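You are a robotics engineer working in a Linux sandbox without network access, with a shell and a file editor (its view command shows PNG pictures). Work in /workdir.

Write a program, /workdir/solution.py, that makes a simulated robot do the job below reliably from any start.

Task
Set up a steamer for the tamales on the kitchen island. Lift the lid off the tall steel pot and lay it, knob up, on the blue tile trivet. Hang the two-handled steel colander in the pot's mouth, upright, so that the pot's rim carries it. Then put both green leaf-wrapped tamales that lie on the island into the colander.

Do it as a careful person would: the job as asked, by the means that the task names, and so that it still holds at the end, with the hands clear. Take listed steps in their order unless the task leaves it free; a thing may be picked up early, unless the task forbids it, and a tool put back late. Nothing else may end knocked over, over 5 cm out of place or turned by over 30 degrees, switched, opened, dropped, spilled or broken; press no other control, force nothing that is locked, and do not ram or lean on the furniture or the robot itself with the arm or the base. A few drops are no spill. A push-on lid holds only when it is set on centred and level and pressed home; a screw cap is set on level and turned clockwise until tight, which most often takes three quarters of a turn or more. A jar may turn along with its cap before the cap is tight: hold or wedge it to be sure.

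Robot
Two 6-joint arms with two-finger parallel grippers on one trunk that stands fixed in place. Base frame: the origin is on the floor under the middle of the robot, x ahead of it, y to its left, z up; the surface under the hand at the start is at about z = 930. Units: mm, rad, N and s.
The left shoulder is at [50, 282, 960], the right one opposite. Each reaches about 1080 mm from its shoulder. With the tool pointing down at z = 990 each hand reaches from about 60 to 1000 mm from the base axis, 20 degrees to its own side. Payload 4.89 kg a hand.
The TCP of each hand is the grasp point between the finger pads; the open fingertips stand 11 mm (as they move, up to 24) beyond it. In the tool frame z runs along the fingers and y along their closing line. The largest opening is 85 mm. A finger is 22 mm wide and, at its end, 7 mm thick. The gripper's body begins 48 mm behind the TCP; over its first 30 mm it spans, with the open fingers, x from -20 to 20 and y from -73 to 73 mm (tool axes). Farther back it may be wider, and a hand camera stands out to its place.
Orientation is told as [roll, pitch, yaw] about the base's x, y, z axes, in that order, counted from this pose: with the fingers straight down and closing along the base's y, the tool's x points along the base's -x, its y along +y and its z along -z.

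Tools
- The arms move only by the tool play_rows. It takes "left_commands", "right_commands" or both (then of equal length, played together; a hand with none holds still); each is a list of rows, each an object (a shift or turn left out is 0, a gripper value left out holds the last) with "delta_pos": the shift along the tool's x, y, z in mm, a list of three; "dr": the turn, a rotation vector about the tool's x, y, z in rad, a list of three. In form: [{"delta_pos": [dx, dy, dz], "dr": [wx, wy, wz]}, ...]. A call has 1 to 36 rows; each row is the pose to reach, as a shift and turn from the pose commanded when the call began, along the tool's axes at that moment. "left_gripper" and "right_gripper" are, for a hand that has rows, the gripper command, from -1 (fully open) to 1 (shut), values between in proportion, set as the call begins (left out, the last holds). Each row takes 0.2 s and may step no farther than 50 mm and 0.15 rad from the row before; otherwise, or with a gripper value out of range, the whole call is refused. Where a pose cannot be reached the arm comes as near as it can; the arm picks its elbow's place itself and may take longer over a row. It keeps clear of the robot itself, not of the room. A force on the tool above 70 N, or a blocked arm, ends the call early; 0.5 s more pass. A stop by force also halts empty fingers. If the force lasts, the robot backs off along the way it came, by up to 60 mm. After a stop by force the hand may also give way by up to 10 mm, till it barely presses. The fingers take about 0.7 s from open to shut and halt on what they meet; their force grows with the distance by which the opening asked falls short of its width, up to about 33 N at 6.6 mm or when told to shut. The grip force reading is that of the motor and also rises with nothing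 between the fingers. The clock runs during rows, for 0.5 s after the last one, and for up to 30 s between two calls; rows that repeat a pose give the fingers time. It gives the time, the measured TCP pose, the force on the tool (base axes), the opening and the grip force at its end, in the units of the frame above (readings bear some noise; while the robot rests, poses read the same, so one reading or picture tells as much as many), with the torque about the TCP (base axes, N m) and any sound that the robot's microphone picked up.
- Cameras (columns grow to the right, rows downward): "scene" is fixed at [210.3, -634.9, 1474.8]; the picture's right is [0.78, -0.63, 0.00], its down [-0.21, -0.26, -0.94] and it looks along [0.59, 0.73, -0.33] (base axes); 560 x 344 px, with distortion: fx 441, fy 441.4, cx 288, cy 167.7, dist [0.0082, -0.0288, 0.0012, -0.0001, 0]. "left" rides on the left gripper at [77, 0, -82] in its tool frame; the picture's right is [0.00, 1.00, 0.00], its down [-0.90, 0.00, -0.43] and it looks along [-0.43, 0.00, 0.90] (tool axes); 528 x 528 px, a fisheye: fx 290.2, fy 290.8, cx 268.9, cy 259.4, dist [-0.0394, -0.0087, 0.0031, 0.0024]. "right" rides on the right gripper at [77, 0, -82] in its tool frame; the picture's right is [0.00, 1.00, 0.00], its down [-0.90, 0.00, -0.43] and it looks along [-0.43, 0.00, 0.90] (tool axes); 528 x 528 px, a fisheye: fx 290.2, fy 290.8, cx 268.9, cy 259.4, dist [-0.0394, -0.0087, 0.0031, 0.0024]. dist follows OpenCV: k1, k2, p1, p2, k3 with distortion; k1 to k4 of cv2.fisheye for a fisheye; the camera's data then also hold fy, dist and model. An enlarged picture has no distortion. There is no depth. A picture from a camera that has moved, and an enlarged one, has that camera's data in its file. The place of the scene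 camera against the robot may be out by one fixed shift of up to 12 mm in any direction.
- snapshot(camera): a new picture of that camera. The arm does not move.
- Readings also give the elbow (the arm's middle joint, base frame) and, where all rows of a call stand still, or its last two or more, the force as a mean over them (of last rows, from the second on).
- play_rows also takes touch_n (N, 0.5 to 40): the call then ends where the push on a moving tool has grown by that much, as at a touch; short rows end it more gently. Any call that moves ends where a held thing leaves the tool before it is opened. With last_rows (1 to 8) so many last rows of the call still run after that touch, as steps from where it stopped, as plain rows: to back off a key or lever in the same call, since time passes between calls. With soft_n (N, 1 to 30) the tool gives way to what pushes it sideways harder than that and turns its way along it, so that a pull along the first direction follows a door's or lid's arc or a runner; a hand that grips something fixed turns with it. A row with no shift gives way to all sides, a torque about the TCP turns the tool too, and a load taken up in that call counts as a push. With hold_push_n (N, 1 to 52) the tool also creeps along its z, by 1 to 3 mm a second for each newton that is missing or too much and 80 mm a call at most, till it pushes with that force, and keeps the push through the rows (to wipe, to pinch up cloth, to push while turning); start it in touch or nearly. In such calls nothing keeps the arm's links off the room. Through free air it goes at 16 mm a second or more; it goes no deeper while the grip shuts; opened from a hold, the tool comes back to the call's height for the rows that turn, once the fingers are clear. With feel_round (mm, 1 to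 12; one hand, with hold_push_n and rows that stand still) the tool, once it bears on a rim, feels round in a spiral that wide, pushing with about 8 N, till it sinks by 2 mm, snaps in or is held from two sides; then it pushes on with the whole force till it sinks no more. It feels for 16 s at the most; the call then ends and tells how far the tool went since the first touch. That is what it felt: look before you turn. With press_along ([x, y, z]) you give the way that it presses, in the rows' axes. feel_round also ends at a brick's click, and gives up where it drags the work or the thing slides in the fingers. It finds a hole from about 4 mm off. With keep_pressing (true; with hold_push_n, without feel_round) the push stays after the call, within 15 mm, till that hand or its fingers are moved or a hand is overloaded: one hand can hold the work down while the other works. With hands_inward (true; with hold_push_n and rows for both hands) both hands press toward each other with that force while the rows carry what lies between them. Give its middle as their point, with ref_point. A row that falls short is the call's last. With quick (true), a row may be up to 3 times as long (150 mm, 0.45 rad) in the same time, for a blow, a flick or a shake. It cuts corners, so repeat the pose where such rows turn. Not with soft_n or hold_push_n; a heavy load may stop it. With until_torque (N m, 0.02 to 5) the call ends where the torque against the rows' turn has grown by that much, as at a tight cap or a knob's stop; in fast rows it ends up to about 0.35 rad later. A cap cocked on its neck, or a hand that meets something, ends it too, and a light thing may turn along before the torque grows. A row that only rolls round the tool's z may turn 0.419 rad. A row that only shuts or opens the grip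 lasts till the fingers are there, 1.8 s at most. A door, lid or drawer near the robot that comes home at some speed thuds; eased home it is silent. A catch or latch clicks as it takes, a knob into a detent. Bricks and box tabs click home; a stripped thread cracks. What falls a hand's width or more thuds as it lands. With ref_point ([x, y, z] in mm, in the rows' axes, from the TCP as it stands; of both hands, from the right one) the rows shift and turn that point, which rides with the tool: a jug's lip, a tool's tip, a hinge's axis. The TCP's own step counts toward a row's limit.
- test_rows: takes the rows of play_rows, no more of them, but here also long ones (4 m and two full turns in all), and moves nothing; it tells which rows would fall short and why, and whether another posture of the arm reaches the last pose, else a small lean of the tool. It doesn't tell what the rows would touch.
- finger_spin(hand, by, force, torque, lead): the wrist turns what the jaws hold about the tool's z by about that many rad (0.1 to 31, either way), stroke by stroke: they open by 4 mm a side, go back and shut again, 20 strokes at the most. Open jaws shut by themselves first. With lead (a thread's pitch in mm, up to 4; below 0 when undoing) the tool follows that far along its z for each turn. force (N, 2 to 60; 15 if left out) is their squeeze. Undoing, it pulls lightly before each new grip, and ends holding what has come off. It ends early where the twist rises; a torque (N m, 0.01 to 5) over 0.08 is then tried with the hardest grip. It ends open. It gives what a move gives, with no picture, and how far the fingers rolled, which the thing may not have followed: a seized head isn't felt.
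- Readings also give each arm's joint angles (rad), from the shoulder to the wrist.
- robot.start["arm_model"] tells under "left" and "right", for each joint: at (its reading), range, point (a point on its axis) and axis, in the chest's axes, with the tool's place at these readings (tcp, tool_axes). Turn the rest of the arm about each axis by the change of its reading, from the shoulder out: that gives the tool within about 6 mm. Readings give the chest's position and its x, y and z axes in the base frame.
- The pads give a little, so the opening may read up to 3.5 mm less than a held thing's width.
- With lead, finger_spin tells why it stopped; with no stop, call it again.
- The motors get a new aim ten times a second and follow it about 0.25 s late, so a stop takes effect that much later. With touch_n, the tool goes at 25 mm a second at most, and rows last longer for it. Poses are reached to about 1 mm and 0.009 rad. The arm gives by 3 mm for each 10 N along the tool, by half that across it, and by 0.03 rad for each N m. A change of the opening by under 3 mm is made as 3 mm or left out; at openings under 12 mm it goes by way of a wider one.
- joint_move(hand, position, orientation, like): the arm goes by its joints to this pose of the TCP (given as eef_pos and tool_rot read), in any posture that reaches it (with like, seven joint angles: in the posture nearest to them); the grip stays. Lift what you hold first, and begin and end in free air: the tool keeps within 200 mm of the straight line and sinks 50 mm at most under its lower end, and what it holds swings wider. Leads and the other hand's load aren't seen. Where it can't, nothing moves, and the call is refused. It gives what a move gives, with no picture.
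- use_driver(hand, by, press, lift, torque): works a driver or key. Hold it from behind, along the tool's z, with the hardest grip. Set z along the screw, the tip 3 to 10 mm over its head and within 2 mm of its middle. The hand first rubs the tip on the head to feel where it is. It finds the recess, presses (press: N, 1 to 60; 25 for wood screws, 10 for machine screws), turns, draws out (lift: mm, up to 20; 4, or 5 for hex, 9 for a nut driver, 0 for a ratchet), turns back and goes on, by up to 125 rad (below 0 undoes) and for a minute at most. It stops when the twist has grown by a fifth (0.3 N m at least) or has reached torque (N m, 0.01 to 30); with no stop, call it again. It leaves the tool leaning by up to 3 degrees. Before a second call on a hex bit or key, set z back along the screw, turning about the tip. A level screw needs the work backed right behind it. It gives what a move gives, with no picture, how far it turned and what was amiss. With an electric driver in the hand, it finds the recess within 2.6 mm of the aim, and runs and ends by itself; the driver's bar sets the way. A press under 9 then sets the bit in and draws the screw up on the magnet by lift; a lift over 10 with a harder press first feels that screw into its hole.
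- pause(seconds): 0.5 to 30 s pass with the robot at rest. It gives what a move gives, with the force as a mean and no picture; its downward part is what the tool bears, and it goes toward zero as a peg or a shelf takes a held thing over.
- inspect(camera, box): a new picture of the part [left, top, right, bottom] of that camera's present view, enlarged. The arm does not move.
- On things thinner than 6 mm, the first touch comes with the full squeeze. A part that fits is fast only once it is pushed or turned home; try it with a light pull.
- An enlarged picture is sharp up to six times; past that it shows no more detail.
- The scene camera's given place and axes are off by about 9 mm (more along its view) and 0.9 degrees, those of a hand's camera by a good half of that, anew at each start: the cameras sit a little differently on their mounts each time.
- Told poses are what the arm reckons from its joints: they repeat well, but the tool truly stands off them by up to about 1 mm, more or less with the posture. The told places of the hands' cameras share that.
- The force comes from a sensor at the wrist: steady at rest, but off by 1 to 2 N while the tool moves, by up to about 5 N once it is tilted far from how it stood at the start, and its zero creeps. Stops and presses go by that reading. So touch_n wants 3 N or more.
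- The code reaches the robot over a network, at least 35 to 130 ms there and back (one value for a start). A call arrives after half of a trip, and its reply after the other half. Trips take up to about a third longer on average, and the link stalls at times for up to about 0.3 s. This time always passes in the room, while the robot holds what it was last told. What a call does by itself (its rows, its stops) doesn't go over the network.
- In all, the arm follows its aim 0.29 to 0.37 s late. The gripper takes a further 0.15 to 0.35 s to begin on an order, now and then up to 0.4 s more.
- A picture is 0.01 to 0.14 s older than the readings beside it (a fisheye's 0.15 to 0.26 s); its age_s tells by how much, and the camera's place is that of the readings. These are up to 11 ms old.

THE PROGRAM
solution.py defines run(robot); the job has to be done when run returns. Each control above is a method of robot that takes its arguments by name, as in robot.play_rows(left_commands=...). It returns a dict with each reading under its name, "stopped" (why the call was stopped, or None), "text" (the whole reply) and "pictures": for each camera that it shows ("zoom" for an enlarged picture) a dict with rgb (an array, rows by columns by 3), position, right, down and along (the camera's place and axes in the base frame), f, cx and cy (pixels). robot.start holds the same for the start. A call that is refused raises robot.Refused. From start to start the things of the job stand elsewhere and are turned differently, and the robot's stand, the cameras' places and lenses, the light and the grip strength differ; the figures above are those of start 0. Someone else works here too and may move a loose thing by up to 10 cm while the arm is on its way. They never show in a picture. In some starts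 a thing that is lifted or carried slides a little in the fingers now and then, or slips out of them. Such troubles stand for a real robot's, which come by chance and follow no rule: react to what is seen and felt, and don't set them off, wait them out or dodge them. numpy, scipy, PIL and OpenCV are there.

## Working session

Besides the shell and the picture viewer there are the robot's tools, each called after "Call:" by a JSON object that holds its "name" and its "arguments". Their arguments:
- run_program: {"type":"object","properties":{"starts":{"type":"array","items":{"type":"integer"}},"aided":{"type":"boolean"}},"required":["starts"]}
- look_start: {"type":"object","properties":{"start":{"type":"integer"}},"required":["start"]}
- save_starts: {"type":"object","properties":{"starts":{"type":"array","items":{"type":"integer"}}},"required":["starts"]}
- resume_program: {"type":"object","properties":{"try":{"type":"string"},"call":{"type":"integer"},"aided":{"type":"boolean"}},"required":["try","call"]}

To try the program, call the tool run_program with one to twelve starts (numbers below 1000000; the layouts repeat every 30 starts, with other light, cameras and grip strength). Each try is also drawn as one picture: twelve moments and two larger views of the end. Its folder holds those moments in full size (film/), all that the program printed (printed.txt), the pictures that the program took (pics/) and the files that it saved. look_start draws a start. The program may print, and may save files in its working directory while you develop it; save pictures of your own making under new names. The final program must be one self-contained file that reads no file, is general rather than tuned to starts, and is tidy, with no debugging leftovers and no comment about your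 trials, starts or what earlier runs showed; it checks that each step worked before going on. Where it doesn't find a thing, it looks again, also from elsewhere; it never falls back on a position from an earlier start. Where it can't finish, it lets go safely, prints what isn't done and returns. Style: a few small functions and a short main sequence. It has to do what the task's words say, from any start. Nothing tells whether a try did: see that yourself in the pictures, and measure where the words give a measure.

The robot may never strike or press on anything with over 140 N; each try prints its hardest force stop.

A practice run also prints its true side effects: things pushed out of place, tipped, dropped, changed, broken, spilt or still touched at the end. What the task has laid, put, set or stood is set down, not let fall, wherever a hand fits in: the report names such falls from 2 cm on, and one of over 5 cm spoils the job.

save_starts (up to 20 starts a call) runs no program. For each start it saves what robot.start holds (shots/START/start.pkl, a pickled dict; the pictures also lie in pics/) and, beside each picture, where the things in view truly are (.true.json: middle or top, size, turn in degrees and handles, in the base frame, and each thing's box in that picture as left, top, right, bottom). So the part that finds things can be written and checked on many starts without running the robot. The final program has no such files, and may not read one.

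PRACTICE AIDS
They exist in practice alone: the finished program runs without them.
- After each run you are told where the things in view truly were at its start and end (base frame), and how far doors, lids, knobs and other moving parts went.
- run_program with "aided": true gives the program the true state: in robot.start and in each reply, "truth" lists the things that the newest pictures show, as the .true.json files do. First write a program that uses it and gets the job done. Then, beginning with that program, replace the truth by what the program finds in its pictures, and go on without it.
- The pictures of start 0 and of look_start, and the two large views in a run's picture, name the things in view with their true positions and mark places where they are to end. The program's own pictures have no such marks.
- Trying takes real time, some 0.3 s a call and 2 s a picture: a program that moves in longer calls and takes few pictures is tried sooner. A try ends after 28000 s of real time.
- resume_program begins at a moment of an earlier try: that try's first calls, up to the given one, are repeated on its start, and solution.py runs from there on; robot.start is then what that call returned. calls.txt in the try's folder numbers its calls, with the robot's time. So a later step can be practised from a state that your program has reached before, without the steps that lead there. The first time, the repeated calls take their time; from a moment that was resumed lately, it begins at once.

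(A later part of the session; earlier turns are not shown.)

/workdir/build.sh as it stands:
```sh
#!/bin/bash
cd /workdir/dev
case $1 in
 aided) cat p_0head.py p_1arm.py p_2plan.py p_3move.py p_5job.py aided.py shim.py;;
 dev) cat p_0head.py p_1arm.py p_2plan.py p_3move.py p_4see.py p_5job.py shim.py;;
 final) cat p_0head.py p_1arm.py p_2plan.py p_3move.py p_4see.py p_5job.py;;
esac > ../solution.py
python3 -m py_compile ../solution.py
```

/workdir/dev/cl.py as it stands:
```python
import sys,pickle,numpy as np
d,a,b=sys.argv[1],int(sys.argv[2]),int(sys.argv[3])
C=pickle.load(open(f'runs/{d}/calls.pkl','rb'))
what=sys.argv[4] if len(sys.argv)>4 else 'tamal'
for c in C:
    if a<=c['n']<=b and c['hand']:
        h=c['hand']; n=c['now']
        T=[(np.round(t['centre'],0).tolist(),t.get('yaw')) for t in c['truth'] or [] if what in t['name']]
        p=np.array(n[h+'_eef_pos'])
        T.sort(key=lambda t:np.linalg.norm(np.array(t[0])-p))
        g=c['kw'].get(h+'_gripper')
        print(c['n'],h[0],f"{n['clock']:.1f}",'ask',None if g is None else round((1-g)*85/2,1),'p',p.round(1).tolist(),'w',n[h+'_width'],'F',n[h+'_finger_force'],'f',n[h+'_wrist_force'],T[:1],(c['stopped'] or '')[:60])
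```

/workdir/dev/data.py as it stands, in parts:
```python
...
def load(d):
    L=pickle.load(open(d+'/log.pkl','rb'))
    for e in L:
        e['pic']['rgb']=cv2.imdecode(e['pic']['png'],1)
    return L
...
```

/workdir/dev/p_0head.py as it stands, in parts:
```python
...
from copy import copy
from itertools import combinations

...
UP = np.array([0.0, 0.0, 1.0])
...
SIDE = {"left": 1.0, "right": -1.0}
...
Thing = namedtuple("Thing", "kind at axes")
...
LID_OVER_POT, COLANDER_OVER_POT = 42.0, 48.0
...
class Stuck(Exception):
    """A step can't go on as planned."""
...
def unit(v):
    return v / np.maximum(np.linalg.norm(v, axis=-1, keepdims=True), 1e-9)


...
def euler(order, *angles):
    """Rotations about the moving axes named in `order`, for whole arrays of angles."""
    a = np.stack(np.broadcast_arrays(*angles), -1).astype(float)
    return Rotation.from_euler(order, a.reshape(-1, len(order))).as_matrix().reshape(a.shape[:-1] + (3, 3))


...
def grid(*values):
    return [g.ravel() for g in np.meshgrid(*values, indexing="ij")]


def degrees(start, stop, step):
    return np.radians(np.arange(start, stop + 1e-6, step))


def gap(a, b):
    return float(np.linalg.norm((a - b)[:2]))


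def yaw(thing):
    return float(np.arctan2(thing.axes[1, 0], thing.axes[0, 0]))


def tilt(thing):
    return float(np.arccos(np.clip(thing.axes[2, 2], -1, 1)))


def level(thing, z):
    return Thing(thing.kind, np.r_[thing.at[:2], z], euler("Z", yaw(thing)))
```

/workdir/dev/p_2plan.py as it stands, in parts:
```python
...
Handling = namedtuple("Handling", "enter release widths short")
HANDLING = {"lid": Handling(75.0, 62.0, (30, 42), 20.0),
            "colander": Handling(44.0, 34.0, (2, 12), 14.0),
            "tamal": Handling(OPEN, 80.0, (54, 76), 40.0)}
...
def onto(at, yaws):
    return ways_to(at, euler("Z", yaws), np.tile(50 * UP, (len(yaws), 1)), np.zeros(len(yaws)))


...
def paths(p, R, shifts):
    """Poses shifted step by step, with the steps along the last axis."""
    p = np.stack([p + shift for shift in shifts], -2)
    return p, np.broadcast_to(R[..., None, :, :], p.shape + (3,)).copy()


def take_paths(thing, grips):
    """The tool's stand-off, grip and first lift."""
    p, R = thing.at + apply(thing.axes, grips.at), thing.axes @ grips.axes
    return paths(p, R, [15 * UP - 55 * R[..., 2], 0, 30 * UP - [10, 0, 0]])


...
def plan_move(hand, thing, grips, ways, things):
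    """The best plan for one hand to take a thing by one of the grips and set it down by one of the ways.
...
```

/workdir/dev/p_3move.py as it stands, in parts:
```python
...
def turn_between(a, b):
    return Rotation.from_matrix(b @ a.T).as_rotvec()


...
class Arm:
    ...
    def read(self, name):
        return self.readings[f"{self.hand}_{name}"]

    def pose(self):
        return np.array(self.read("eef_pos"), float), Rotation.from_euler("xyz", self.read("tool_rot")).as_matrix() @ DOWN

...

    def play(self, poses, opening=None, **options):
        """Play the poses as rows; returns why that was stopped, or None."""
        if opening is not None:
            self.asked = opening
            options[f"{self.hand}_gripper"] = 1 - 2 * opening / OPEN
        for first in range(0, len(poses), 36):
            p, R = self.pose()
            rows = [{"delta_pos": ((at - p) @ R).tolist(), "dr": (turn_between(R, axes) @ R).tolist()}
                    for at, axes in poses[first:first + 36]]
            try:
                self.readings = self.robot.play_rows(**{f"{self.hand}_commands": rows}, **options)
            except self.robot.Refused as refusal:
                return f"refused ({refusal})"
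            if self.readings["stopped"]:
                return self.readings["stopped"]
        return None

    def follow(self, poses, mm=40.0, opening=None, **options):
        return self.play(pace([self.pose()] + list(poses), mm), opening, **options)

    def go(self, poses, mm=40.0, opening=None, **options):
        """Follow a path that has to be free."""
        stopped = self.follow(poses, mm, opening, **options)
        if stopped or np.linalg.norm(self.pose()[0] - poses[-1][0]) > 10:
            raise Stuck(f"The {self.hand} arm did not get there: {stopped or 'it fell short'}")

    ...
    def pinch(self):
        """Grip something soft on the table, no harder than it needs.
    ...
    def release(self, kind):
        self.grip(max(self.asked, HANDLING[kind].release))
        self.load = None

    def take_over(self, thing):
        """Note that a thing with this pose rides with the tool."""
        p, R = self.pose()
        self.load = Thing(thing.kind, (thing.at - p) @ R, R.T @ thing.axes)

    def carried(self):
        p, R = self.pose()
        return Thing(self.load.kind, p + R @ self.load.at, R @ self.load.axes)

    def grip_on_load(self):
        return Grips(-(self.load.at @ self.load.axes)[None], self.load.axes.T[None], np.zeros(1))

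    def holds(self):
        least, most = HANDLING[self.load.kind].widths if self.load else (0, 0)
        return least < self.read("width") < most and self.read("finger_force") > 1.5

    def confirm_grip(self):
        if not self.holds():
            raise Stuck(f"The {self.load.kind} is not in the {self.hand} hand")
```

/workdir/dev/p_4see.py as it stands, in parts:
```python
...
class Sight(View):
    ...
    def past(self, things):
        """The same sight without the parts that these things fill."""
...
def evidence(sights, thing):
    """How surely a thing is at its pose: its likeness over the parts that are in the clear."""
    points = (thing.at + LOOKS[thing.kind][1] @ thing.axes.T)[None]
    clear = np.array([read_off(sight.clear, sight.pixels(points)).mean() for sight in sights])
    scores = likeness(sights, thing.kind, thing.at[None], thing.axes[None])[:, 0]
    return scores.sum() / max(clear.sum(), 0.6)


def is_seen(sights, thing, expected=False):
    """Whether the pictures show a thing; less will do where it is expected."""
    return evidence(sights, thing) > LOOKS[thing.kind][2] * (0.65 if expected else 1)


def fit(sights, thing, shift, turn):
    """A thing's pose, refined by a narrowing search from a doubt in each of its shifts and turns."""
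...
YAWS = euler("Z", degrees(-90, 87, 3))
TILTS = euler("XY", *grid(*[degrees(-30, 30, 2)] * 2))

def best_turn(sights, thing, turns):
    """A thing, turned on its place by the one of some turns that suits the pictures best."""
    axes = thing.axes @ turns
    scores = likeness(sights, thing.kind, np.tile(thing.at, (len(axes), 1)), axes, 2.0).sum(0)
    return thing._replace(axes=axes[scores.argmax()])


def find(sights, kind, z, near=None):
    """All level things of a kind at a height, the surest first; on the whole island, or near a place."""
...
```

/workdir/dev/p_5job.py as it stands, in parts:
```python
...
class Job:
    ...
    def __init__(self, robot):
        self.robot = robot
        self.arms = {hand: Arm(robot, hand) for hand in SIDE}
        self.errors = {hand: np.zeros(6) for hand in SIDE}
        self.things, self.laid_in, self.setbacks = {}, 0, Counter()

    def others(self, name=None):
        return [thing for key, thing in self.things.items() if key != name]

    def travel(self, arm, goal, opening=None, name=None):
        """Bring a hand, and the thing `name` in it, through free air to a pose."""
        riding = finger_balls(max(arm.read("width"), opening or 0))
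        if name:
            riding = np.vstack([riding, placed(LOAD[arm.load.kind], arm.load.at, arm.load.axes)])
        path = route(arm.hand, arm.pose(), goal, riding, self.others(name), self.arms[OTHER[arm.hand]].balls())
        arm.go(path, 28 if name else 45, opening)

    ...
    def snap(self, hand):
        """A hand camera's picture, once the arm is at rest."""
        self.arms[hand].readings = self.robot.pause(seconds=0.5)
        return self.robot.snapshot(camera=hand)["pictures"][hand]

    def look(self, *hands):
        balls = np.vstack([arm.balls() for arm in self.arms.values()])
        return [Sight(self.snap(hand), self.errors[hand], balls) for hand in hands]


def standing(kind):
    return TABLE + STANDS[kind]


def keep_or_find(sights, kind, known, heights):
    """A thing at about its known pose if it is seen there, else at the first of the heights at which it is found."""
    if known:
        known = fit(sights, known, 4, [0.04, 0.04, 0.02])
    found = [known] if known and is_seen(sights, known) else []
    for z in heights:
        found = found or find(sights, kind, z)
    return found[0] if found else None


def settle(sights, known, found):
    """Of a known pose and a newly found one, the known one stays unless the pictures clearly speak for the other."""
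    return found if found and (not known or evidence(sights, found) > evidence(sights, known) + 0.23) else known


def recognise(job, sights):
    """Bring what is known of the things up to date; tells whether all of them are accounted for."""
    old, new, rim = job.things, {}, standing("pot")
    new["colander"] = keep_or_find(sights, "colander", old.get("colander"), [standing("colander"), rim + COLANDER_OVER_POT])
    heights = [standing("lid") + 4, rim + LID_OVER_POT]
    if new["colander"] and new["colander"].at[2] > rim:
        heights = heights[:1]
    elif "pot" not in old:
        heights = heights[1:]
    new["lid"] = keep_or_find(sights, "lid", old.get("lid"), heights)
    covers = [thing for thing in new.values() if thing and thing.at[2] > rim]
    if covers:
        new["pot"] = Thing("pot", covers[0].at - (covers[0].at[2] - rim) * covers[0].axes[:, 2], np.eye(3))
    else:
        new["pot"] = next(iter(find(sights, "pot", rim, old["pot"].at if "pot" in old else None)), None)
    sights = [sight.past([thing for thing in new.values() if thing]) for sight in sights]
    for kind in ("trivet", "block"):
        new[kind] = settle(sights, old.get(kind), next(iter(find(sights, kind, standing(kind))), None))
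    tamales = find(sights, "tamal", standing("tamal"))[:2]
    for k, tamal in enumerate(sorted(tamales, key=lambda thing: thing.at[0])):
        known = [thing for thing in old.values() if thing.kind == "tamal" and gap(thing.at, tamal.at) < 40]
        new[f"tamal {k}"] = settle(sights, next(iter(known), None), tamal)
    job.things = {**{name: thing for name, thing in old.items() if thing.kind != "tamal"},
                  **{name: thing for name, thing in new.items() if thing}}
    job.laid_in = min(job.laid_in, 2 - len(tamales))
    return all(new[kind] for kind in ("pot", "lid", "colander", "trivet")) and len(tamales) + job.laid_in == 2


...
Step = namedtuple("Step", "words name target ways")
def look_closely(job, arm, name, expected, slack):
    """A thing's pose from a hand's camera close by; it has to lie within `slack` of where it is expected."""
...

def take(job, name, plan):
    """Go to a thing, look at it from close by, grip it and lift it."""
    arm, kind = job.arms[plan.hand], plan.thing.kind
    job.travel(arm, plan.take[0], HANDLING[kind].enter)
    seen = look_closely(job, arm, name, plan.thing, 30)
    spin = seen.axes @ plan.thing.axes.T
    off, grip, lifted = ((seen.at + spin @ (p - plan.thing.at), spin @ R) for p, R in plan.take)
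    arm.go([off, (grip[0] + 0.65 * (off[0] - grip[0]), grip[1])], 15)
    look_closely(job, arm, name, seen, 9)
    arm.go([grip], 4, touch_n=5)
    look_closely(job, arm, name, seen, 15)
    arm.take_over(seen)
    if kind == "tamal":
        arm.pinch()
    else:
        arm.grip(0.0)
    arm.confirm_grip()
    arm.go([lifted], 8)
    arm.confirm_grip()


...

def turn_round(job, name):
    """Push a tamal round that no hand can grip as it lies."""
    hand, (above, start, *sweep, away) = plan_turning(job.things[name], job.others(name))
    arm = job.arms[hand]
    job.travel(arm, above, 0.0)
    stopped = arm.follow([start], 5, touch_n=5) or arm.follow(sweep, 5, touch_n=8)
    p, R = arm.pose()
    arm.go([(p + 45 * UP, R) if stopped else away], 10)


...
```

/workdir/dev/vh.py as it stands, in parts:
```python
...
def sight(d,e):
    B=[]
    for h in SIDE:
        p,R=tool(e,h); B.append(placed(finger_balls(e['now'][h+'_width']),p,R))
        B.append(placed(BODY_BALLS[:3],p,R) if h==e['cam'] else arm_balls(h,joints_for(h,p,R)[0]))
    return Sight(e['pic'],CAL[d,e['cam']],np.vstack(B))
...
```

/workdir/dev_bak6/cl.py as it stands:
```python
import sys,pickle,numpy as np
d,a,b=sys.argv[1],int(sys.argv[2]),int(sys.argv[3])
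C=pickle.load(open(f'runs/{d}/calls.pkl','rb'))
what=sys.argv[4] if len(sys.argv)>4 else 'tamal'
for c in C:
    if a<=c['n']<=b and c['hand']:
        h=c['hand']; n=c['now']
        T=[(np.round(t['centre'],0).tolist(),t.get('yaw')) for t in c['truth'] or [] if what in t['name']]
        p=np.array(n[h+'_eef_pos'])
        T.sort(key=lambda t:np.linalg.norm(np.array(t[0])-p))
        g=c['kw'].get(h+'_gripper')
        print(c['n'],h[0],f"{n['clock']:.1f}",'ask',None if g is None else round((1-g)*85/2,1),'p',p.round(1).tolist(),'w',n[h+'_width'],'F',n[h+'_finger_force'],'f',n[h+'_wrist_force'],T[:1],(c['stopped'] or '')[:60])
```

```bash
cd /workdir; cat > dev/ed.py <<'E'
def sub(f,a,b):
    f='dev/'+f; s=open(f).read(); assert s.count(a)==1,(f,a,s.count(a)); open(f,'w').write(s.replace(a,b))
def between(f,start,end,new):
    f='dev/'+f; s=open(f).read(); i=s.index(start); j=s.index(end,i); open(f,'w').write(s[:i]+new+s[j:])
head,arm,plan,move,see,job='p_0head.py p_1arm.py p_2plan.py p_3move.py p_4see.py p_5job.py'.split()
E
python3 - <<'E'
exec(open('dev/ed.py').read())
sub(see,'TILTS = euler("XY", *grid(*[degrees(-30, 30, 2)] * 2))','TILTS = euler("XY", *grid(*[degrees(-18, 18, 2)] * 2))')
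between(job,'def keep_or_find','def settle','''def keep_or_find(sights, kind, known, heights):
    """A thing at about its known pose if it is seen there, else at the first of the heights at which it is found."""
    if known:
        known = known._replace(at=np.r_[known.at[:2], min(heights, key=lambda z: abs(z - known.at[2]))])
    for guess in chain([known] if known else [], chain.from_iterable(find(sights, kind, z) for z in heights)):
        thing = fit(sights, guess, [4, 4, 0], [0.04, 0.04, 0.02])
        if is_seen(sights, thing):
            return thing if tilt(thing) > 0.07 else level(thing, thing.at[2])
    return None


''')
sub(head,'from itertools import combinations','from itertools import chain, combinations')
between(job,'    old, new, rim = job.things','    heights = [standing("lid")','''    old, new, rim = job.things, {}, standing("pot")
    colander = old.get("colander")
    if colander and "pot" in old and gap(colander.at, old["pot"].at) < 120:
        hung = Thing("colander", old["pot"].at + COLANDER_OVER_POT * UP, euler("Z", yaw(colander)))
        colander = best_turn(sights, hung, TILTS)
    new["colander"] = keep_or_find(sights, "colander", colander, [standing("colander"), rim + COLANDER_OVER_POT])
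''')
sub(job,'Thing("pot", covers[0].at - (covers[0].at[2] - rim) * covers[0].axes[:, 2], np.eye(3))','level(covers[0], rim)._replace(kind="pot")')
sub(job,'known = [thing for thing in old.values() if thing.kind == "tamal" and gap(thing.at, tamal.at) < 40]',
 'known = [level(thing, tamal.at[2]) for thing in old.values()\n                 if thing.kind == "tamal" and gap(thing.at, tamal.at) < 40]')
between(job,'def take(job','def turn_round','''def aim(plan, seen):
    """A plan's poses for taking a thing, carried over to where the thing is seen."""
    spin = seen.axes @ plan.thing.axes.T
    return [(seen.at + spin @ (p - plan.thing.at), spin @ R) for p, R in plan.take]


def take(job, name, plan):
    """Go to a thing, looking at it again as the hand comes closer, grip it and lift it."""
    arm, kind = job.arms[plan.hand], plan.thing.kind
    job.travel(arm, plan.take[0], HANDLING[kind].enter)
    seen = look_closely(job, arm, name, plan.thing, 30)
    arm.go(aim(plan, seen)[:2], 15)
    seen = look_closely(job, arm, name, seen, 14)
    _, near, grip, lifted = aim(plan, seen)
    arm.go([near, grip], 4, touch_n=5)
    look_closely(job, arm, name, seen, 15)
    arm.take_over(seen)
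    if kind == "tamal":
        arm.pinch()
    else:
        arm.grip(0.0)
    arm.confirm_grip()
    arm.go([lifted], 8)
    arm.confirm_grip()


def find_hanging(sights, held, grip):
    """The pose of a thing that is held by its rim and may have slid and swung down in the fingers."""
    poses = []
    for k in range(6):
        swing = Rotation.from_rotvec(0.13 * k * unit(np.cross(UP, held.at - grip))).as_matrix()
        guess = Thing(held.kind, grip + swing @ (held.at - grip) - 4 * k * UP, swing @ held.axes)
        poses.append(fit(sights, guess, [2, 2, 4], 0.04))
    return poses[np.argmax([evidence(sights, pose) - 0.03 * k for k, pose in enumerate(poses)])]


def look_at_load(job, arm, target):
    """Check with both cameras how the thing sits in the hand, and where the thing `target` stands that is to bear it."""
    sights = job.look(*SIDE)
    arm.confirm_grip()
    if arm.load.kind == "colander":
        arm.take_over(find_hanging(sights, arm.carried(), arm.pose()[0]))
    if target:
        sights, known = [sight.past([arm.carried()]) for sight in sights], job.things[target]
        near = known if target == "trivet" else fit(sights, known, [3, 3, 0], 0)
        job.things[target] = settle(sights, near, next(iter(find(sights, target, known.at[2], known.at)), None))


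def put(job, arm, step, above):
    """Carry the held thing to a pose above its place, check on both from there, and set it down."""
    handling = HANDLING[arm.load.kind]
    for _ in range(4):
        job.travel(arm, above, name=step.name)
        look_at_load(job, arm, step.target)
        ways = step.ways()
        plan = plan_move(arm.hand, arm.carried(), arm.grip_on_load(), ways, job.others(step.name))
        if plan.put is None:
            break
        above, *way, (p, R), (out, _) = plan.put
        if np.linalg.norm(above[0] - arm.pose()[0]) < 40 and np.linalg.norm(turn_between(arm.pose()[1], above[1])) < 0.35:
            arm.go([above], 15)
            arm.follow(way + [(p - 5 * UP, R)], 5, touch_n=5)
            arm.confirm_grip()
            if arm.carried().at[2] < ways.at[:, -1, 2].min() + handling.short:
                job.things[step.name] = arm.carried()
                arm.release(arm.load.kind)
                return arm.go([(arm.pose()[0] + out - p, R)], 12)
            arm.go([above], 10)
    raise Stuck(f"The {arm.load.kind} does not go down there")


def let_go(job, arm, name):
    """After trouble, put back what the hand still holds, open it and draw it back."""
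    arm.rest(1.0)
    origin = job.things[name]
    if arm.holds():
        back = Step("", name, None, lambda: onto(origin.at, yaw(origin) + degrees(-30, 30, 10)))
        plan = plan_move(arm.hand, arm.carried(), arm.grip_on_load(), back.ways(), job.others(name))
        with suppress(Stuck):
            if plan.put:
                return put(job, arm, back, plan.put[0])
    p, R = arm.pose()
    if arm.holds():
        arm.follow([(p - (arm.carried().at[2] - standing(origin.kind)) * UP, R)], 5, touch_n=5)
    if arm.load:
        job.things[name] = arm.carried()
    arm.release(origin.kind)
    arm.follow([(arm.pose()[0] - 60 * R[..., 2], R)], 12)


''')
sub(job,'self.arms[hand].readings = self.robot.pause(seconds=0.5)','self.arms[hand].rest(0.5)')
sub(move,'''    def play(self''','''    def rest(self, seconds):
        self.readings = self.robot.pause(seconds=seconds)

    def play(self''')
sub(plan,'''    """The tool's stand-off, grip and first lift."""''','''    """The tool's stand-off, a pose nearer by, the grip and the first lift."""''')
sub(plan,'return paths(p, R, [15 * UP - 55 * R[..., 2], 0, 30 * UP - [10, 0, 0]])','off = 15 * UP - 55 * R[..., 2]\n    return paths(p, R, [off, 0.65 * off, 0, 30 * UP - [10, 0, 0]])')
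sub(plan,'Handling(44.0, 34.0, (2, 12), 14.0)','Handling(44.0, 34.0, (2, 12), 40.0)')
E
sed -n '/^def attempt/,$p' dev/p_5job.py
```

```text
def attempt(job, step):
    """Try a step, or one that leads up to it; after trouble the hand is left empty."""
    if not {step.name, step.target} <= set(job.things):
        raise Stuck(f"Something is missing to {step.words}")
    thing = job.things[step.name]
    plan = best_plan(thing, step.ways(), job.others(step.name), job.setbacks)
    step, plan = (plan.score < 0 and stopover(job, step, plan.score)) or (step, plan)
    if not plan.put and thing.kind == "tamal":
        return turn_round(job, step.name)
    if not plan.put:
        raise Stuck(f"No arm can {step.words}")
    arm = job.arms[plan.hand]
    try:
        take(job, step.name, plan)
        put(job, arm, step, plan.put[0])
        job.setbacks.clear()
    except Stuck as trouble:
        print(f"{trouble}.")
        job.setbacks[arm.hand] += 1
        let_go(job, arm, step.name)
    if step.target == "colander" and sees_tamal_inside(job, arm):
        job.laid_in += 1


def rests_on(job, name, base, height, most_tilt):
    thing, base = job.things.get(name), job.things.get(base)
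    return thing and base and np.linalg.norm(thing.at - base.at - height * UP) < 20 and tilt(thing) < most_tilt


def steps_left(job):
    """What is still to do, in its order. After a setback the other tamal gets its turn."""
    steps, loose = [], sum(thing.kind == "tamal" for thing in job.things.values())
    if not rests_on(job, "lid", "trivet", STANDS["lid"], 0.15):
        steps.append(Step("lay the lid on the trivet", "lid", "trivet", lambda: onto_trivet(job.things["trivet"])))
    if not rests_on(job, "colander", "pot", COLANDER_OVER_POT, 0.14):
        steps.append(Step("hang the colander in the pot", "colander", "pot", lambda: into_pot(job.things["pot"])))
    tamal = f"tamal {sum(job.setbacks.values()) % max(loose, 1)}"
    return steps + [Step("put a tamal into the colander", tamal, "colander",
                         lambda: into_colander(job.things["colander"], job.laid_in))] * (2 - job.laid_in)


def run(robot):
    job = Job(robot)
    with suppress(Stuck):
        get_bearings(job)
    for rounds_left in range(20, -1, -1):
        try:
            survey(job)
            steps = steps_left(job)
            if not steps or not rounds_left or sum(job.setbacks.values()) > 6:
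                break
            attempt(job, steps[0])
        except Stuck as trouble:
            print(f"{trouble}.")
            job.setbacks["both"] += 1
    for step in steps_left(job):
        print("Not done:", step.words)
```

```bash
cd /workdir; python3 - <<'E'
exec(open('dev/ed.py').read())
sub(job,'''            arm.confirm_grip()
            if arm.carried().at[2] <''','''            if arm.carried().at[2] <''')
sub(job,'''                job.things[step.name] = arm.carried()
                arm.release''','''                job.things[step.name] = arm.carried()
                job.set_down[step.name] += 1
                arm.release''')
sub(job,'self.things, self.laid_in, self.setbacks = {}, 0, Counter()','self.things, self.laid_in = {}, 0\n        self.set_down, self.setbacks = Counter(), Counter()')
sub(job,'''    """What is still to do, in its order. After a setback the other tamal gets its turn."""
    steps, loose = [], sum(thing.kind == "tamal" for thing in job.things.values())
''','''    """What is still to do, in its order.

    A colander that hangs askew is hung anew while it is empty. After a setback the other tamal gets its turn.
    """
    steps, loose = [], sum(thing.kind == "tamal" for thing in job.things.values())
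    askew = 0.3 if job.laid_in else 0.07 + 0.04 * job.set_down["colander"]
''')
sub(job,'COLANDER_OVER_POT, 0.14)','COLANDER_OVER_POT, askew)')
sub(job,'range(20, -1, -1)','range(25, -1, -1)')
E
./build.sh dev
```

```text
(no output)
```

Call:
{"name": "run_program", "arguments": {"starts": [37,7,33,34,19,45,30,5], "aided": true}}

```text
start 37: the program ran to its end; ended at 277 s after 163 calls; force stops 0; side effects: none; picture: runs/052_start37/film.png
truly, at the start (base frame, mm): stock pot lid middle [799.0, 100.0, 1123.0], turned 90.0 degrees; tile trivet middle [918.0, 402.0, 934.0], turned -162.0 degrees; colander middle [501.0, 153.0, 992.0], turned 95.0 degrees; stock pot middle [799.0, 100.0, 1016.0], turned 90.0 degrees; leaf-wrapped tamal middle [437.0, -180.0, 944.0], turned 68.0 degrees; leaf-wrapped tamal middle [995.0, 18.0, 944.0], turned 45.0 degrees; block of cheese middle [499.0, 420.0, 950.0]
truly, at the end (base frame, mm): stock pot lid middle [914.0, 403.0, 965.0], turned 123.0 degrees; tile trivet middle [918.0, 402.0, 934.0], turned -162.0 degrees; colander middle [798.0, 100.0, 1087.0], turned 59.0 degrees; stock pot middle [799.0, 100.0, 1016.0], turned 90.0 degrees; leaf-wrapped tamal middle [800.0, 98.0, 1079.0], turned 134.0 degrees; leaf-wrapped tamal middle [800.0, 98.0, 1107.0], turned 150.0 degrees

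start 7: the program ran to its end; ended at 283 s after 161 calls; force stops 0; side effects: none; picture: runs/052_start7/film.png
truly, at the start (base frame, mm): stock pot lid middle [799.0, 100.0, 1123.0], turned 90.0 degrees; tile trivet middle [918.0, 402.0, 934.0], turned -162.0 degrees; colander middle [501.0, 153.0, 992.0], turned 95.0 degrees; stock pot middle [799.0, 100.0, 1016.0], turned 90.0 degrees; leaf-wrapped tamal middle [437.0, -180.0, 944.0], turned 68.0 degrees; leaf-wrapped tamal middle [995.0, 18.0, 944.0], turned 45.0 degrees
truly, at the end (base frame, mm): stock pot lid middle [916.0, 403.0, 965.0], turned 124.0 degrees; tile trivet middle [918.0, 402.0, 934.0], turned -162.0 degrees; colander middle [798.0, 100.0, 1087.0], turned 59.0 degrees; stock pot middle [799.0, 100.0, 1016.0], turned 90.0 degrees; leaf-wrapped tamal middle [798.0, 96.0, 1079.0], turned 134.0 degrees; leaf-wrapped tamal middle [797.0, 97.0, 1107.0], turned 149.0 degrees

start 33: the program ran to its end; ended at 595 s after 329 calls; force stops 0; side effects: tamal broken; picture: runs/052_start33/film.png
truly, at the start (base frame, mm): stock pot lid middle [889.0, 80.0, 1123.0], turned 86.0 degrees; tile trivet middle [889.0, 361.0, 934.0], turned -23.0 degrees; colander middle [487.0, 78.0, 992.0], turned -70.0 degrees; stock pot middle [889.0, 80.0, 1016.0], turned 86.0 degrees; leaf-wrapped tamal middle [473.0, -198.0, 944.0], turned -166.0 degrees; leaf-wrapped tamal middle [808.0, -157.0, 944.0], turned -87.0 degrees
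truly, at the end (base frame, mm): stock pot lid middle [885.0, 361.0, 965.0], turned 125.0 degrees; tile trivet middle [889.0, 361.0, 934.0], turned -23.0 degrees; colander middle [890.0, 79.0, 1087.0], turned -112.0 degrees; stock pot middle [889.0, 80.0, 1016.0], turned 86.0 degrees; leaf-wrapped tamal middle [890.0, 75.0, 1104.0], turned -33.0 degrees
The tamal is not in the left hand.
The tamal is not in the left hand.
The tamal is not where it was.
The left arm did not get there: stopped in row 15 (left hand): the held thing left the tool; the commanded pose is now the measured one.

start 34: the program ran to its end; ended at 276 s after 161 calls; force stops 0; side effects: none; picture: runs/052_start34/film.png
truly, at the start (base frame, mm): stock pot lid middle [916.0, 86.0, 1123.0], turned 172.0 degrees; tile trivet middle [937.0, 350.0, 934.0], turned -111.0 degrees; colander middle [573.0, 45.0, 992.0], turned 176.0 degrees; stock pot middle [916.0, 86.0, 1016.0], turned 172.0 degrees; leaf-wrapped tamal middle [493.0, -282.0, 944.0], turned 56.0 degrees; leaf-wrapped tamal middle [936.0, -262.0, 944.0], turned 1.0 degrees
truly, at the end (base frame, mm): stock pot lid middle [934.0, 348.0, 965.0], turned 166.0 degrees; tile trivet middle [937.0, 350.0, 934.0], turned -111.0 degrees; colander middle [916.0, 86.0, 1087.0], turned 133.0 degrees; stock pot middle [916.0, 86.0, 1016.0], turned 172.0 degrees; leaf-wrapped tamal middle [913.0, 87.0, 1108.0], turned -30.0 degrees

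start 19: the program ran to its end; ended at 288 s after 163 calls; force stops 0; side effects: none; picture: runs/052_start19/film.png
truly, at the start (base frame, mm): stock pot lid middle [958.0, 82.0, 1123.0], turned -83.0 degrees; tile trivet middle [914.0, 368.0, 934.0], turned -169.0 degrees; colander middle [550.0, 35.0, 992.0], turned -99.0 degrees; stock pot middle [958.0, 82.0, 1016.0], turned -83.0 degrees; leaf-wrapped tamal middle [777.0, -178.0, 944.0], turned 176.0 degrees; leaf-wrapped tamal middle [960.0, -362.0, 944.0], turned -143.0 degrees
truly, at the end (base frame, mm): stock pot lid middle [911.0, 366.0, 965.0], turned -94.0 degrees; tile trivet middle [914.0, 368.0, 934.0], turned -169.0 degrees; colander middle [958.0, 82.0, 1087.0], turned -130.0 degrees; stock pot middle [958.0, 82.0, 1016.0], turned -83.0 degrees; leaf-wrapped tamal middle [948.0, 83.0, 1078.0], turned 178.0 degrees; leaf-wrapped tamal middle [950.0, 86.0, 1106.0], turned -29.0 degrees

start 45: the program ran to its end; ended at 257 s after 135 calls; force stops 0; side effects: none; picture: runs/052_start45/film.png
truly, at the start (base frame, mm): stock pot lid middle [965.0, 15.0, 1123.0], turned -8.0 degrees; tile trivet middle [677.0, 239.0, 934.0], turned 83.0 degrees; colander middle [490.0, -27.0, 992.0], turned -92.0 degrees; stock pot middle [965.0, 15.0, 1016.0], turned -8.0 degrees; leaf-wrapped tamal middle [430.0, -347.0, 944.0], turned 3.0 degrees; leaf-wrapped tamal middle [992.0, -348.0, 944.0], turned -125.0 degrees; block of cheese middle [530.0, 237.0, 950.0]
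truly, at the end (base frame, mm): stock pot lid middle [674.0, 235.0, 965.0], turned 38.0 degrees; tile trivet middle [677.0, 239.0, 934.0], turned 83.0 degrees; colander middle [966.0, 17.0, 1087.0], turned -146.0 degrees; stock pot middle [965.0, 15.0, 1016.0], turned -8.0 degrees; leaf-wrapped tamal middle [978.0, 14.0, 1078.0], turned -7.0 degrees; leaf-wrapped tamal middle [956.0, 14.0, 1101.0], turned -150.0 degrees

start 30: the program ran to its end; ended at 306 s after 176 calls; force stops 0; side effects: none; picture: runs/052_start30/film.png
truly, at the start (base frame, mm): stock pot lid middle [935.0, 117.0, 1123.0], turned 151.0 degrees; tile trivet middle [959.0, 465.0, 934.0], turned -104.0 degrees; colander middle [567.0, 242.0, 992.0], turned -93.0 degrees; stock pot middle [935.0, 117.0, 1016.0], turned 151.0 degrees; leaf-wrapped tamal middle [688.0, -66.0, 944.0], turned -102.0 degrees; leaf-wrapped tamal middle [963.0, -205.0, 944.0], turned 55.0 degrees; block of cheese middle [530.0, 516.0, 950.0]
truly, at the end (base frame, mm): stock pot lid middle [954.0, 466.0, 965.0], turned 155.0 degrees; tile trivet middle [959.0, 465.0, 934.0], turned -104.0 degrees; colander middle [935.0, 118.0, 1087.0], turned -61.0 degrees; stock pot middle [936.0, 118.0, 1016.0], turned 150.0 degrees; leaf-wrapped tamal middle [945.0, 113.0, 1078.0], turned -31.0 degrees; leaf-wrapped tamal middle [933.0, 118.0, 1103.0], turned 150.0 degrees
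The tamal is not where it was.

start 5: the program ran to its end; ended at 363 s after 207 calls; force stops 0; side effects: none; picture: runs/052_start5/film.png
truly, at the start (base frame, mm): stock pot lid middle [778.0, 0.0, 1123.0], turned -1.0 degrees; tile trivet middle [837.0, 351.0, 934.0], turned -122.0 degrees; colander middle [480.0, 20.0, 992.0], turned 90.0 degrees; stock pot middle [778.0, 0.0, 1016.0], turned -1.0 degrees; leaf-wrapped tamal middle [485.0, -302.0, 944.0], turned -72.0 degrees; leaf-wrapped tamal middle [710.0, -251.0, 944.0], turned -17.0 degrees
truly, at the end (base frame, mm): stock pot lid middle [835.0, 352.0, 965.0], turned -33.0 degrees; tile trivet middle [837.0, 351.0, 934.0], turned -122.0 degrees; colander middle [774.0, 0.0, 1087.0], turned 71.0 degrees; stock pot middle [776.0, 1.0, 1016.0], turned -2.0 degrees; leaf-wrapped tamal middle [777.0, 1.0, 1080.0], turned -30.0 degrees; leaf-wrapped tamal middle [776.0, -1.0, 1108.0], turned 0.0 degrees
The lid does not go down there.
The colander is not where it was.
The left arm did not get there: it fell short.
```

```bash
cd /workdir; for s in 33 5; do echo "=== $s"; cut -c1-130 runs/052_start$s/trace.txt | grep -v 'SURVEY\|CLOSE\|CAL'; done; python3 dev/cl.py 052_start33 70 329 | grep -v "ask None\|ask 85" | cut -c1-170
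```

```text
=== 33
  [16] PLAN lid left 8.9 [882. 359. 994.]
  [34] LOAD lid[886, 362, 1036] t0 e[0, -1, 2] -> trivet[885, 361, 938] t0 e[-4, 0, 0]
    [36] stop stopped in row 11 (left hand): the force on the tool changed by as much as was asked; the 
  [45] PLAN colander left 6.6 [ 784.   99. 1130.]
  [62] LOAD colander[890, 81, 1258] t2 e[-1, 2, -2] -> pot[889, 82, 1102] t0 e[0, 2, 0]
  [72] PLAN tamal left 9.0 [ 888.   79. 1083.]
    [85] stop stopped in row 1 (left hand): the held thing left the tool; the commanded pose is now the 
    [89] stop stopped in row 12 (left hand): the held thing left the tool; the commanded pose is now the
    [93] stop stopped in row 11 (left hand): the held thing left the tool; the commanded pose is now the
The tamal is not in the left hand.
  [102] INSIDE False
  [108] PLAN tamal right -3.9 [ 887.   75. 1084.]
  [108] PLAN tamal right 10.4 [600.   0. 948.]
  [128] LOAD tamal[600, 1, 994] t0 e[-2, 2, 3]
    [130] stop stopped in row 12 (right hand): the force on the tool changed by as much as was asked; the
  [139] PLAN tamal left 8.9 [ 887.   77. 1083.]
    [151] stop stopped in row 13 (left hand): the held thing left the tool; the commanded pose is now the
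    [159] stop stopped in row 13 (left hand): the held thing left the tool; the commanded pose is now the
The tamal is not in the left hand.
  [167] INSIDE False
  [173] PLAN tamal left 6.3 [ 885.   77. 1083.]
The tamal is not where it was.
  [182] INSIDE False
  [187] PLAN tamal right -10.7 [ 886.   76. 1083.]
  [187] PLAN tamal right 9.6 [598. 141. 949.]
    [202] stop stopped in row 6 (right hand): the held thing left the tool; the commanded pose is now the
  [214] LOAD tamal[601, 139, 995] t1 e[-5, 2, 4]
    [216] stop stopped in row 12 (right hand): the force on the tool changed by as much as was asked; the
  [225] PLAN tamal left 8.4 [ 886.   79. 1083.]
    [236] stop stopped in row 13 (left hand): the held thing left the tool; the commanded pose is now the
    [248] stop stopped in row 15 (left hand): the held thing left the tool; the commanded pose is now the
The left arm did not get there: stopped in row 15 (left hand): the held thing left the tool; the commanded pose is now the measure
  [254] INSIDE False
  [259] PLAN tamal left 6.2 [ 887.   78. 1083.]
    [270] stop stopped in row 2 (left hand): the held thing left the tool; the commanded pose is now the 
  [286] LOAD tamal[854, 94, 1186] t0 e[-1, -2, 3] -> colander[888, 75, 1150] t0 e[-2, -4, 0]
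    [288] stop stopped in row 25 (left hand): the force on the tool changed by as much as was asked; the 
  [293] INSIDE True
  [298] PLAN tamal left 6.9 [ 886.   80. 1109.]
  [317] LOAD tamal[890, 79, 1187] t0 e[-2, 0, 2] -> colander[888, 76, 1150] t0 e[-2, -3, 0]
    [319] stop stopped in row 18 (left hand): the force on the tool changed by as much as was asked; the 
  [324] INSIDE True
  cpu 57
=== 5
  [16] PLAN lid left 9.0 [831. 349. 994.]
  [34] LOAD lid[834, 353, 1036] t0 e[-2, 5, 6] -> trivet[834, 352, 938] t0 e[-3, 1, 0]
    [36] stop stopped in row 7 (left hand): the force on the tool changed by as much as was asked; the c
  [42] LOAD lid[834, 352, 1036] t0 e[-2, 5, 6] -> trivet[834, 352, 938] t0 e[-3, 1, 0]
    [44] stop stopped in row 8 (left hand): the force on the tool changed by as much as was asked; the c
  [50] LOAD lid[834, 352, 1036] t0 e[-2, 4, 5] -> trivet[834, 352, 938] t0 e[-3, 1, 0]
    [52] stop stopped in row 8 (left hand): the force on the tool changed by as much as was asked; the c
  [58] LOAD lid[834, 352, 1036] t0 e[-2, 4, 5] -> trivet[834, 352, 938] t0 e[-3, 1, 0]
    [60] stop stopped in row 8 (left hand): the force on the tool changed by as much as was asked; the c
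The lid does not go down there.
  [68] LOAD lid[778, 1, 1193] t0 e[4, 1, 6]
    [70] stop stopped in row 9 (left hand): the force on the tool changed by as much as was asked; the c
  [78] PLAN lid left 8.6 [832. 349. 994.]
  [96] LOAD lid[835, 352, 1036] t0 e[-2, 0, 1] -> trivet[834, 352, 938] t0 e[-3, 1, 0]
    [98] stop stopped in row 11 (left hand): the force on the tool changed by as much as was asked; the 
  [107] PLAN colander right 7.0 [6.72e+02 1.00e+00 1.13e+03]
The colander is not where it was.
  [119] PLAN colander left 7.0 [ 687.   55. 1130.]
The left arm did not get there: it fell short.
    [134] stop stopped in row 27 (left hand): the force on the tool changed by as much as was asked; the 
  [143] PLAN tamal left 8.5 [ 774.    3. 1082.]
  [162] LOAD tamal[775, 2, 1189] t0 e[0, 0, 7] -> colander[775, 1, 1150] t0 e[1, 1, 0]
    [164] stop stopped in row 24 (left hand): the force on the tool changed by as much as was asked; the 
  [169] INSIDE True
  [174] PLAN tamal right 10.7 [ 775.    4. 1109.]
  [194] LOAD tamal[778, 5, 1188] t1 e[0, 1, 16] -> colander[775, 0, 1150] t0 e[1, 0, 0]
    [196] stop stopped in row 16 (right hand): the force on the tool changed by as much as was asked; the
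  [201] INSIDE True
  cpu 29
84 l 170.2 ask 63.7 p [469.9, -199.2, 952.3] w 63.7 F 0.0 f [-1.3, 1.0, -0.9] [([474.0, -198.0, 944.0], -166.0)] 
85 l 170.7 ask 63.7 p [469.8, -199.1, 952.2] w 64.5 F 2.2 f [-1.1, 1.2, -1.0] [([474.0, -198.0, 944.0], -166.0)] stopped in row 1 (left hand): the held thing left the too
89 l 177.6 ask 60.5 p [469.8, -199.3, 951.9] w 59.7 F 2.9 f [-1.0, 0.4, 0.0] [([475.0, -198.0, 944.0], -166.0)] stopped in row 12 (left hand): the held thing left the too
90 l 179.1 ask 60.5 p [469.8, -199.4, 951.9] w 59.7 F 2.7 f [-0.9, 1.0, -0.7] [([475.0, -198.0, 944.0], -166.0)] 
93 l 184.8 ask 57.3 p [469.5, -200.5, 952.5] w 55.9 F 3.8 f [-1.7, 1.2, 0.0] [([475.0, -199.0, 944.0], -166.0)] stopped in row 11 (left hand): the held thing left the too
94 l 186.3 ask 57.3 p [469.5, -200.5, 952.5] w 55.9 F 3.7 f [-1.4, 0.7, -0.5] [([475.0, -199.0, 944.0], -166.0)] 
98 l 193.0 ask 80.0 p [460.4, -199.5, 978.9] w 80.7 F 0.1 f [-1.2, 1.3, -1.2] [([468.0, -197.0, 944.0], -166.0)] 
120 r 236.3 ask 63.7 p [807.1, -154.2, 949.9] w 65.1 F 9.1 f [-0.7, 0.7, -0.1] [([807.0, -158.0, 944.0], -87.0)] 
121 r 237.9 ask 63.7 p [807.1, -154.2, 949.9] w 65.1 F 8.6 f [-1.0, 0.5, 0.0] [([807.0, -158.0, 944.0], -87.0)] 
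131 r 252.8 ask 80.0 p [598.8, 1.1, 949.7] w 79.9 F 0.2 f [0.1, 0.2, -0.3] [([602.0, -1.0, 944.0], -38.0)] 
151 l 296.3 ask 63.7 p [465.2, -199.2, 951.6] w 61.3 F 0.0 f [-1.0, 1.2, -0.6] [([468.0, -197.0, 944.0], -166.0)] stopped in row 13 (left hand): the held thing left the t
152 l 297.8 ask 63.7 p [465.2, -199.2, 951.6] w 64.5 F 0.2 f [-1.2, 1.2, -0.7] [([468.0, -197.0, 944.0], -166.0)] 
155 l 303.9 ask 60.5 p [465.8, -199.1, 951.8] w 60.5 F 0.4 f [-1.8, 0.9, 0.2] [([468.0, -197.0, 944.0], -166.0)] 
156 l 305.4 ask 60.5 p [465.9, -199.1, 951.8] w 60.5 F 0.2 f [-1.6, 1.0, -0.2] [([468.0, -197.0, 944.0], -166.0)] 
159 l 311.2 ask 57.3 p [465.4, -198.6, 952.5] w 57.5 F 1.4 f [-1.1, 1.0, 0.3] [([469.0, -198.0, 944.0], -165.0)] stopped in row 13 (left hand): the held thing left the to
160 l 312.8 ask 57.3 p [465.3, -198.6, 952.5] w 57.2 F 1.6 f [-1.1, 1.3, -0.6] [([469.0, -198.0, 944.0], -165.0)] 
163 l 317.2 ask 80.0 p [465.3, -198.6, 952.5] w 80.5 F 0.1 f [-1.2, 1.1, -1.0] [([469.0, -198.0, 944.0], -165.0)] 
198 r 379.6 ask 63.7 p [472.0, -190.1, 953.3] w 64.8 F 0.1 f [-0.8, -0.2, -0.5] [([467.0, -193.0, 944.0], -165.0)] 
199 r 381.1 ask 63.7 p [472.0, -190.1, 953.3] w 64.8 F 0.0 f [-0.8, -0.2, -0.4] [([467.0, -193.0, 944.0], -165.0)] 
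202 r 385.8 ask 60.5 p [473.9, -189.5, 952.7] w 58.1 F 1.5 f [-0.6, -0.3, 0.6] [([466.0, -191.0, 944.0], -165.0)] stopped in row 6 (right hand): the held thing left the t
203 r 387.3 ask 60.5 p [473.9, -189.5, 952.8] w 60.8 F 0.1 f [-0.5, -0.3, -0.8] [([466.0, -191.0, 944.0], -165.0)] 
206 r 393.4 ask 57.3 p [473.0, -189.6, 953.0] w 55.9 F 3.4 f [0.7, -0.8, -0.7] [([465.0, -192.0, 944.0], -164.0)] 
207 r 394.9 ask 57.3 p [472.9, -189.6, 953.0] w 55.9 F 3.6 f [0.6, -0.8, -0.8] [([465.0, -192.0, 944.0], -164.0)] 
217 r 412.3 ask 80.0 p [597.7, 141.8, 953.4] w 79.9 F 0.1 f [0.8, 0.3, -0.7] [([605.0, 138.0, 944.0], -27.0)] 
236 l 446.3 ask 63.7 p [602.3, 137.8, 951.5] w 63.7 F 0.0 f [-0.6, 1.0, -0.8] [([605.0, 138.0, 944.0], -27.0)] stopped in row 13 (left hand): the held thing left the tool
237 l 447.9 ask 63.7 p [602.3, 137.8, 951.5] w 64.0 F 0.1 f [-0.7, 1.0, -0.7] [([605.0, 138.0, 944.0], -27.0)] 
240 l 453.9 ask 60.5 p [601.8, 138.1, 952.1] w 58.3 F 1.1 f [-0.8, 0.8, 2.2] [([605.0, 138.0, 944.0], -27.0)] 
241 l 455.5 ask 60.5 p [601.8, 138.1, 952.1] w 58.3 F 1.3 f [-0.8, 0.7, 2.1] [([605.0, 138.0, 944.0], -27.0)] 
244 l 460.9 ask 57.3 p [602.8, 138.2, 952.7] w 55.6 F 5.1 f [-0.8, 3.4, 2.1] [([605.0, 138.0, 944.0], -27.0)] 
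245 l 462.4 ask 57.3 p [602.8, 138.2, 952.7] w 55.9 F 4.9 f [-0.8, 3.2, 2.1] [([605.0, 138.0, 944.0], -27.0)] 
250 l 472.7 ask 80.0 p [698.3, 122.8, 1234.5] w 80.5 F 0.1 f [-1.2, 1.2, -0.2] [([637.0, 136.0, 944.0], -27.0)] 
270 l 500.3 ask 63.7 p [634.3, 133.9, 951.2] w 61.3 F 0.6 f [-0.9, 2.2, 0.8] [([637.0, 135.0, 944.0], -27.0)] stopped in row 2 (left hand): the held thing left the tool; 
271 l 501.8 ask 63.7 p [634.4, 134.0, 951.3] w 64.5 F 0.2 f [-1.2, 1.2, -0.3] [([637.0, 135.0, 944.0], -27.0)] 
274 l 507.9 ask 60.5 p [634.7, 135.1, 952.6] w 60.5 F 0.1 f [-1.1, 1.0, -0.6] [([637.0, 135.0, 944.0], -27.0)] 
275 l 509.4 ask 60.5 p [634.7, 135.1, 952.7] w 60.5 F 0.0 f [-0.8, 1.1, -1.0] [([637.0, 135.0, 944.0], -27.0)] 
278 l 514.9 ask 57.3 p [634.9, 134.9, 952.6] w 55.6 F 4.4 f [-1.1, 1.3, -0.2] [([637.0, 134.0, 944.0], -27.0)] 
279 l 516.4 ask 57.3 p [634.9, 134.9, 952.6] w 55.6 F 4.4 f [-1.0, 1.2, -0.3] [([637.0, 134.0, 944.0], -27.0)] 
289 l 536.1 ask 80.0 p [885.4, 78.2, 1084.1] w 80.5 F 0.0 f [-1.3, 1.3, -0.4] [([887.0, 79.0, 1076.0], -30.0)] 
309 l 564.9 ask 63.7 p [612.7, -91.0, 950.9] w 65.6 F 9.3 f [-1.2, 0.9, -2.0] [([617.0, -94.0, 944.0], -44.0)] 
310 l 566.4 ask 63.7 p [612.8, -91.0, 951.2] w 65.6 F 9.3 f [-1.2, 0.9, -2.2] [([617.0, -94.0, 945.0], -44.0)] 
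320 l 584.6 ask 80.0 p [886.2, 76.9, 1111.5] w 79.9 F 0.0 f [-1.2, 0.9, -0.6] [([890.0, 75.0, 1104.0], -33.0)] 
```

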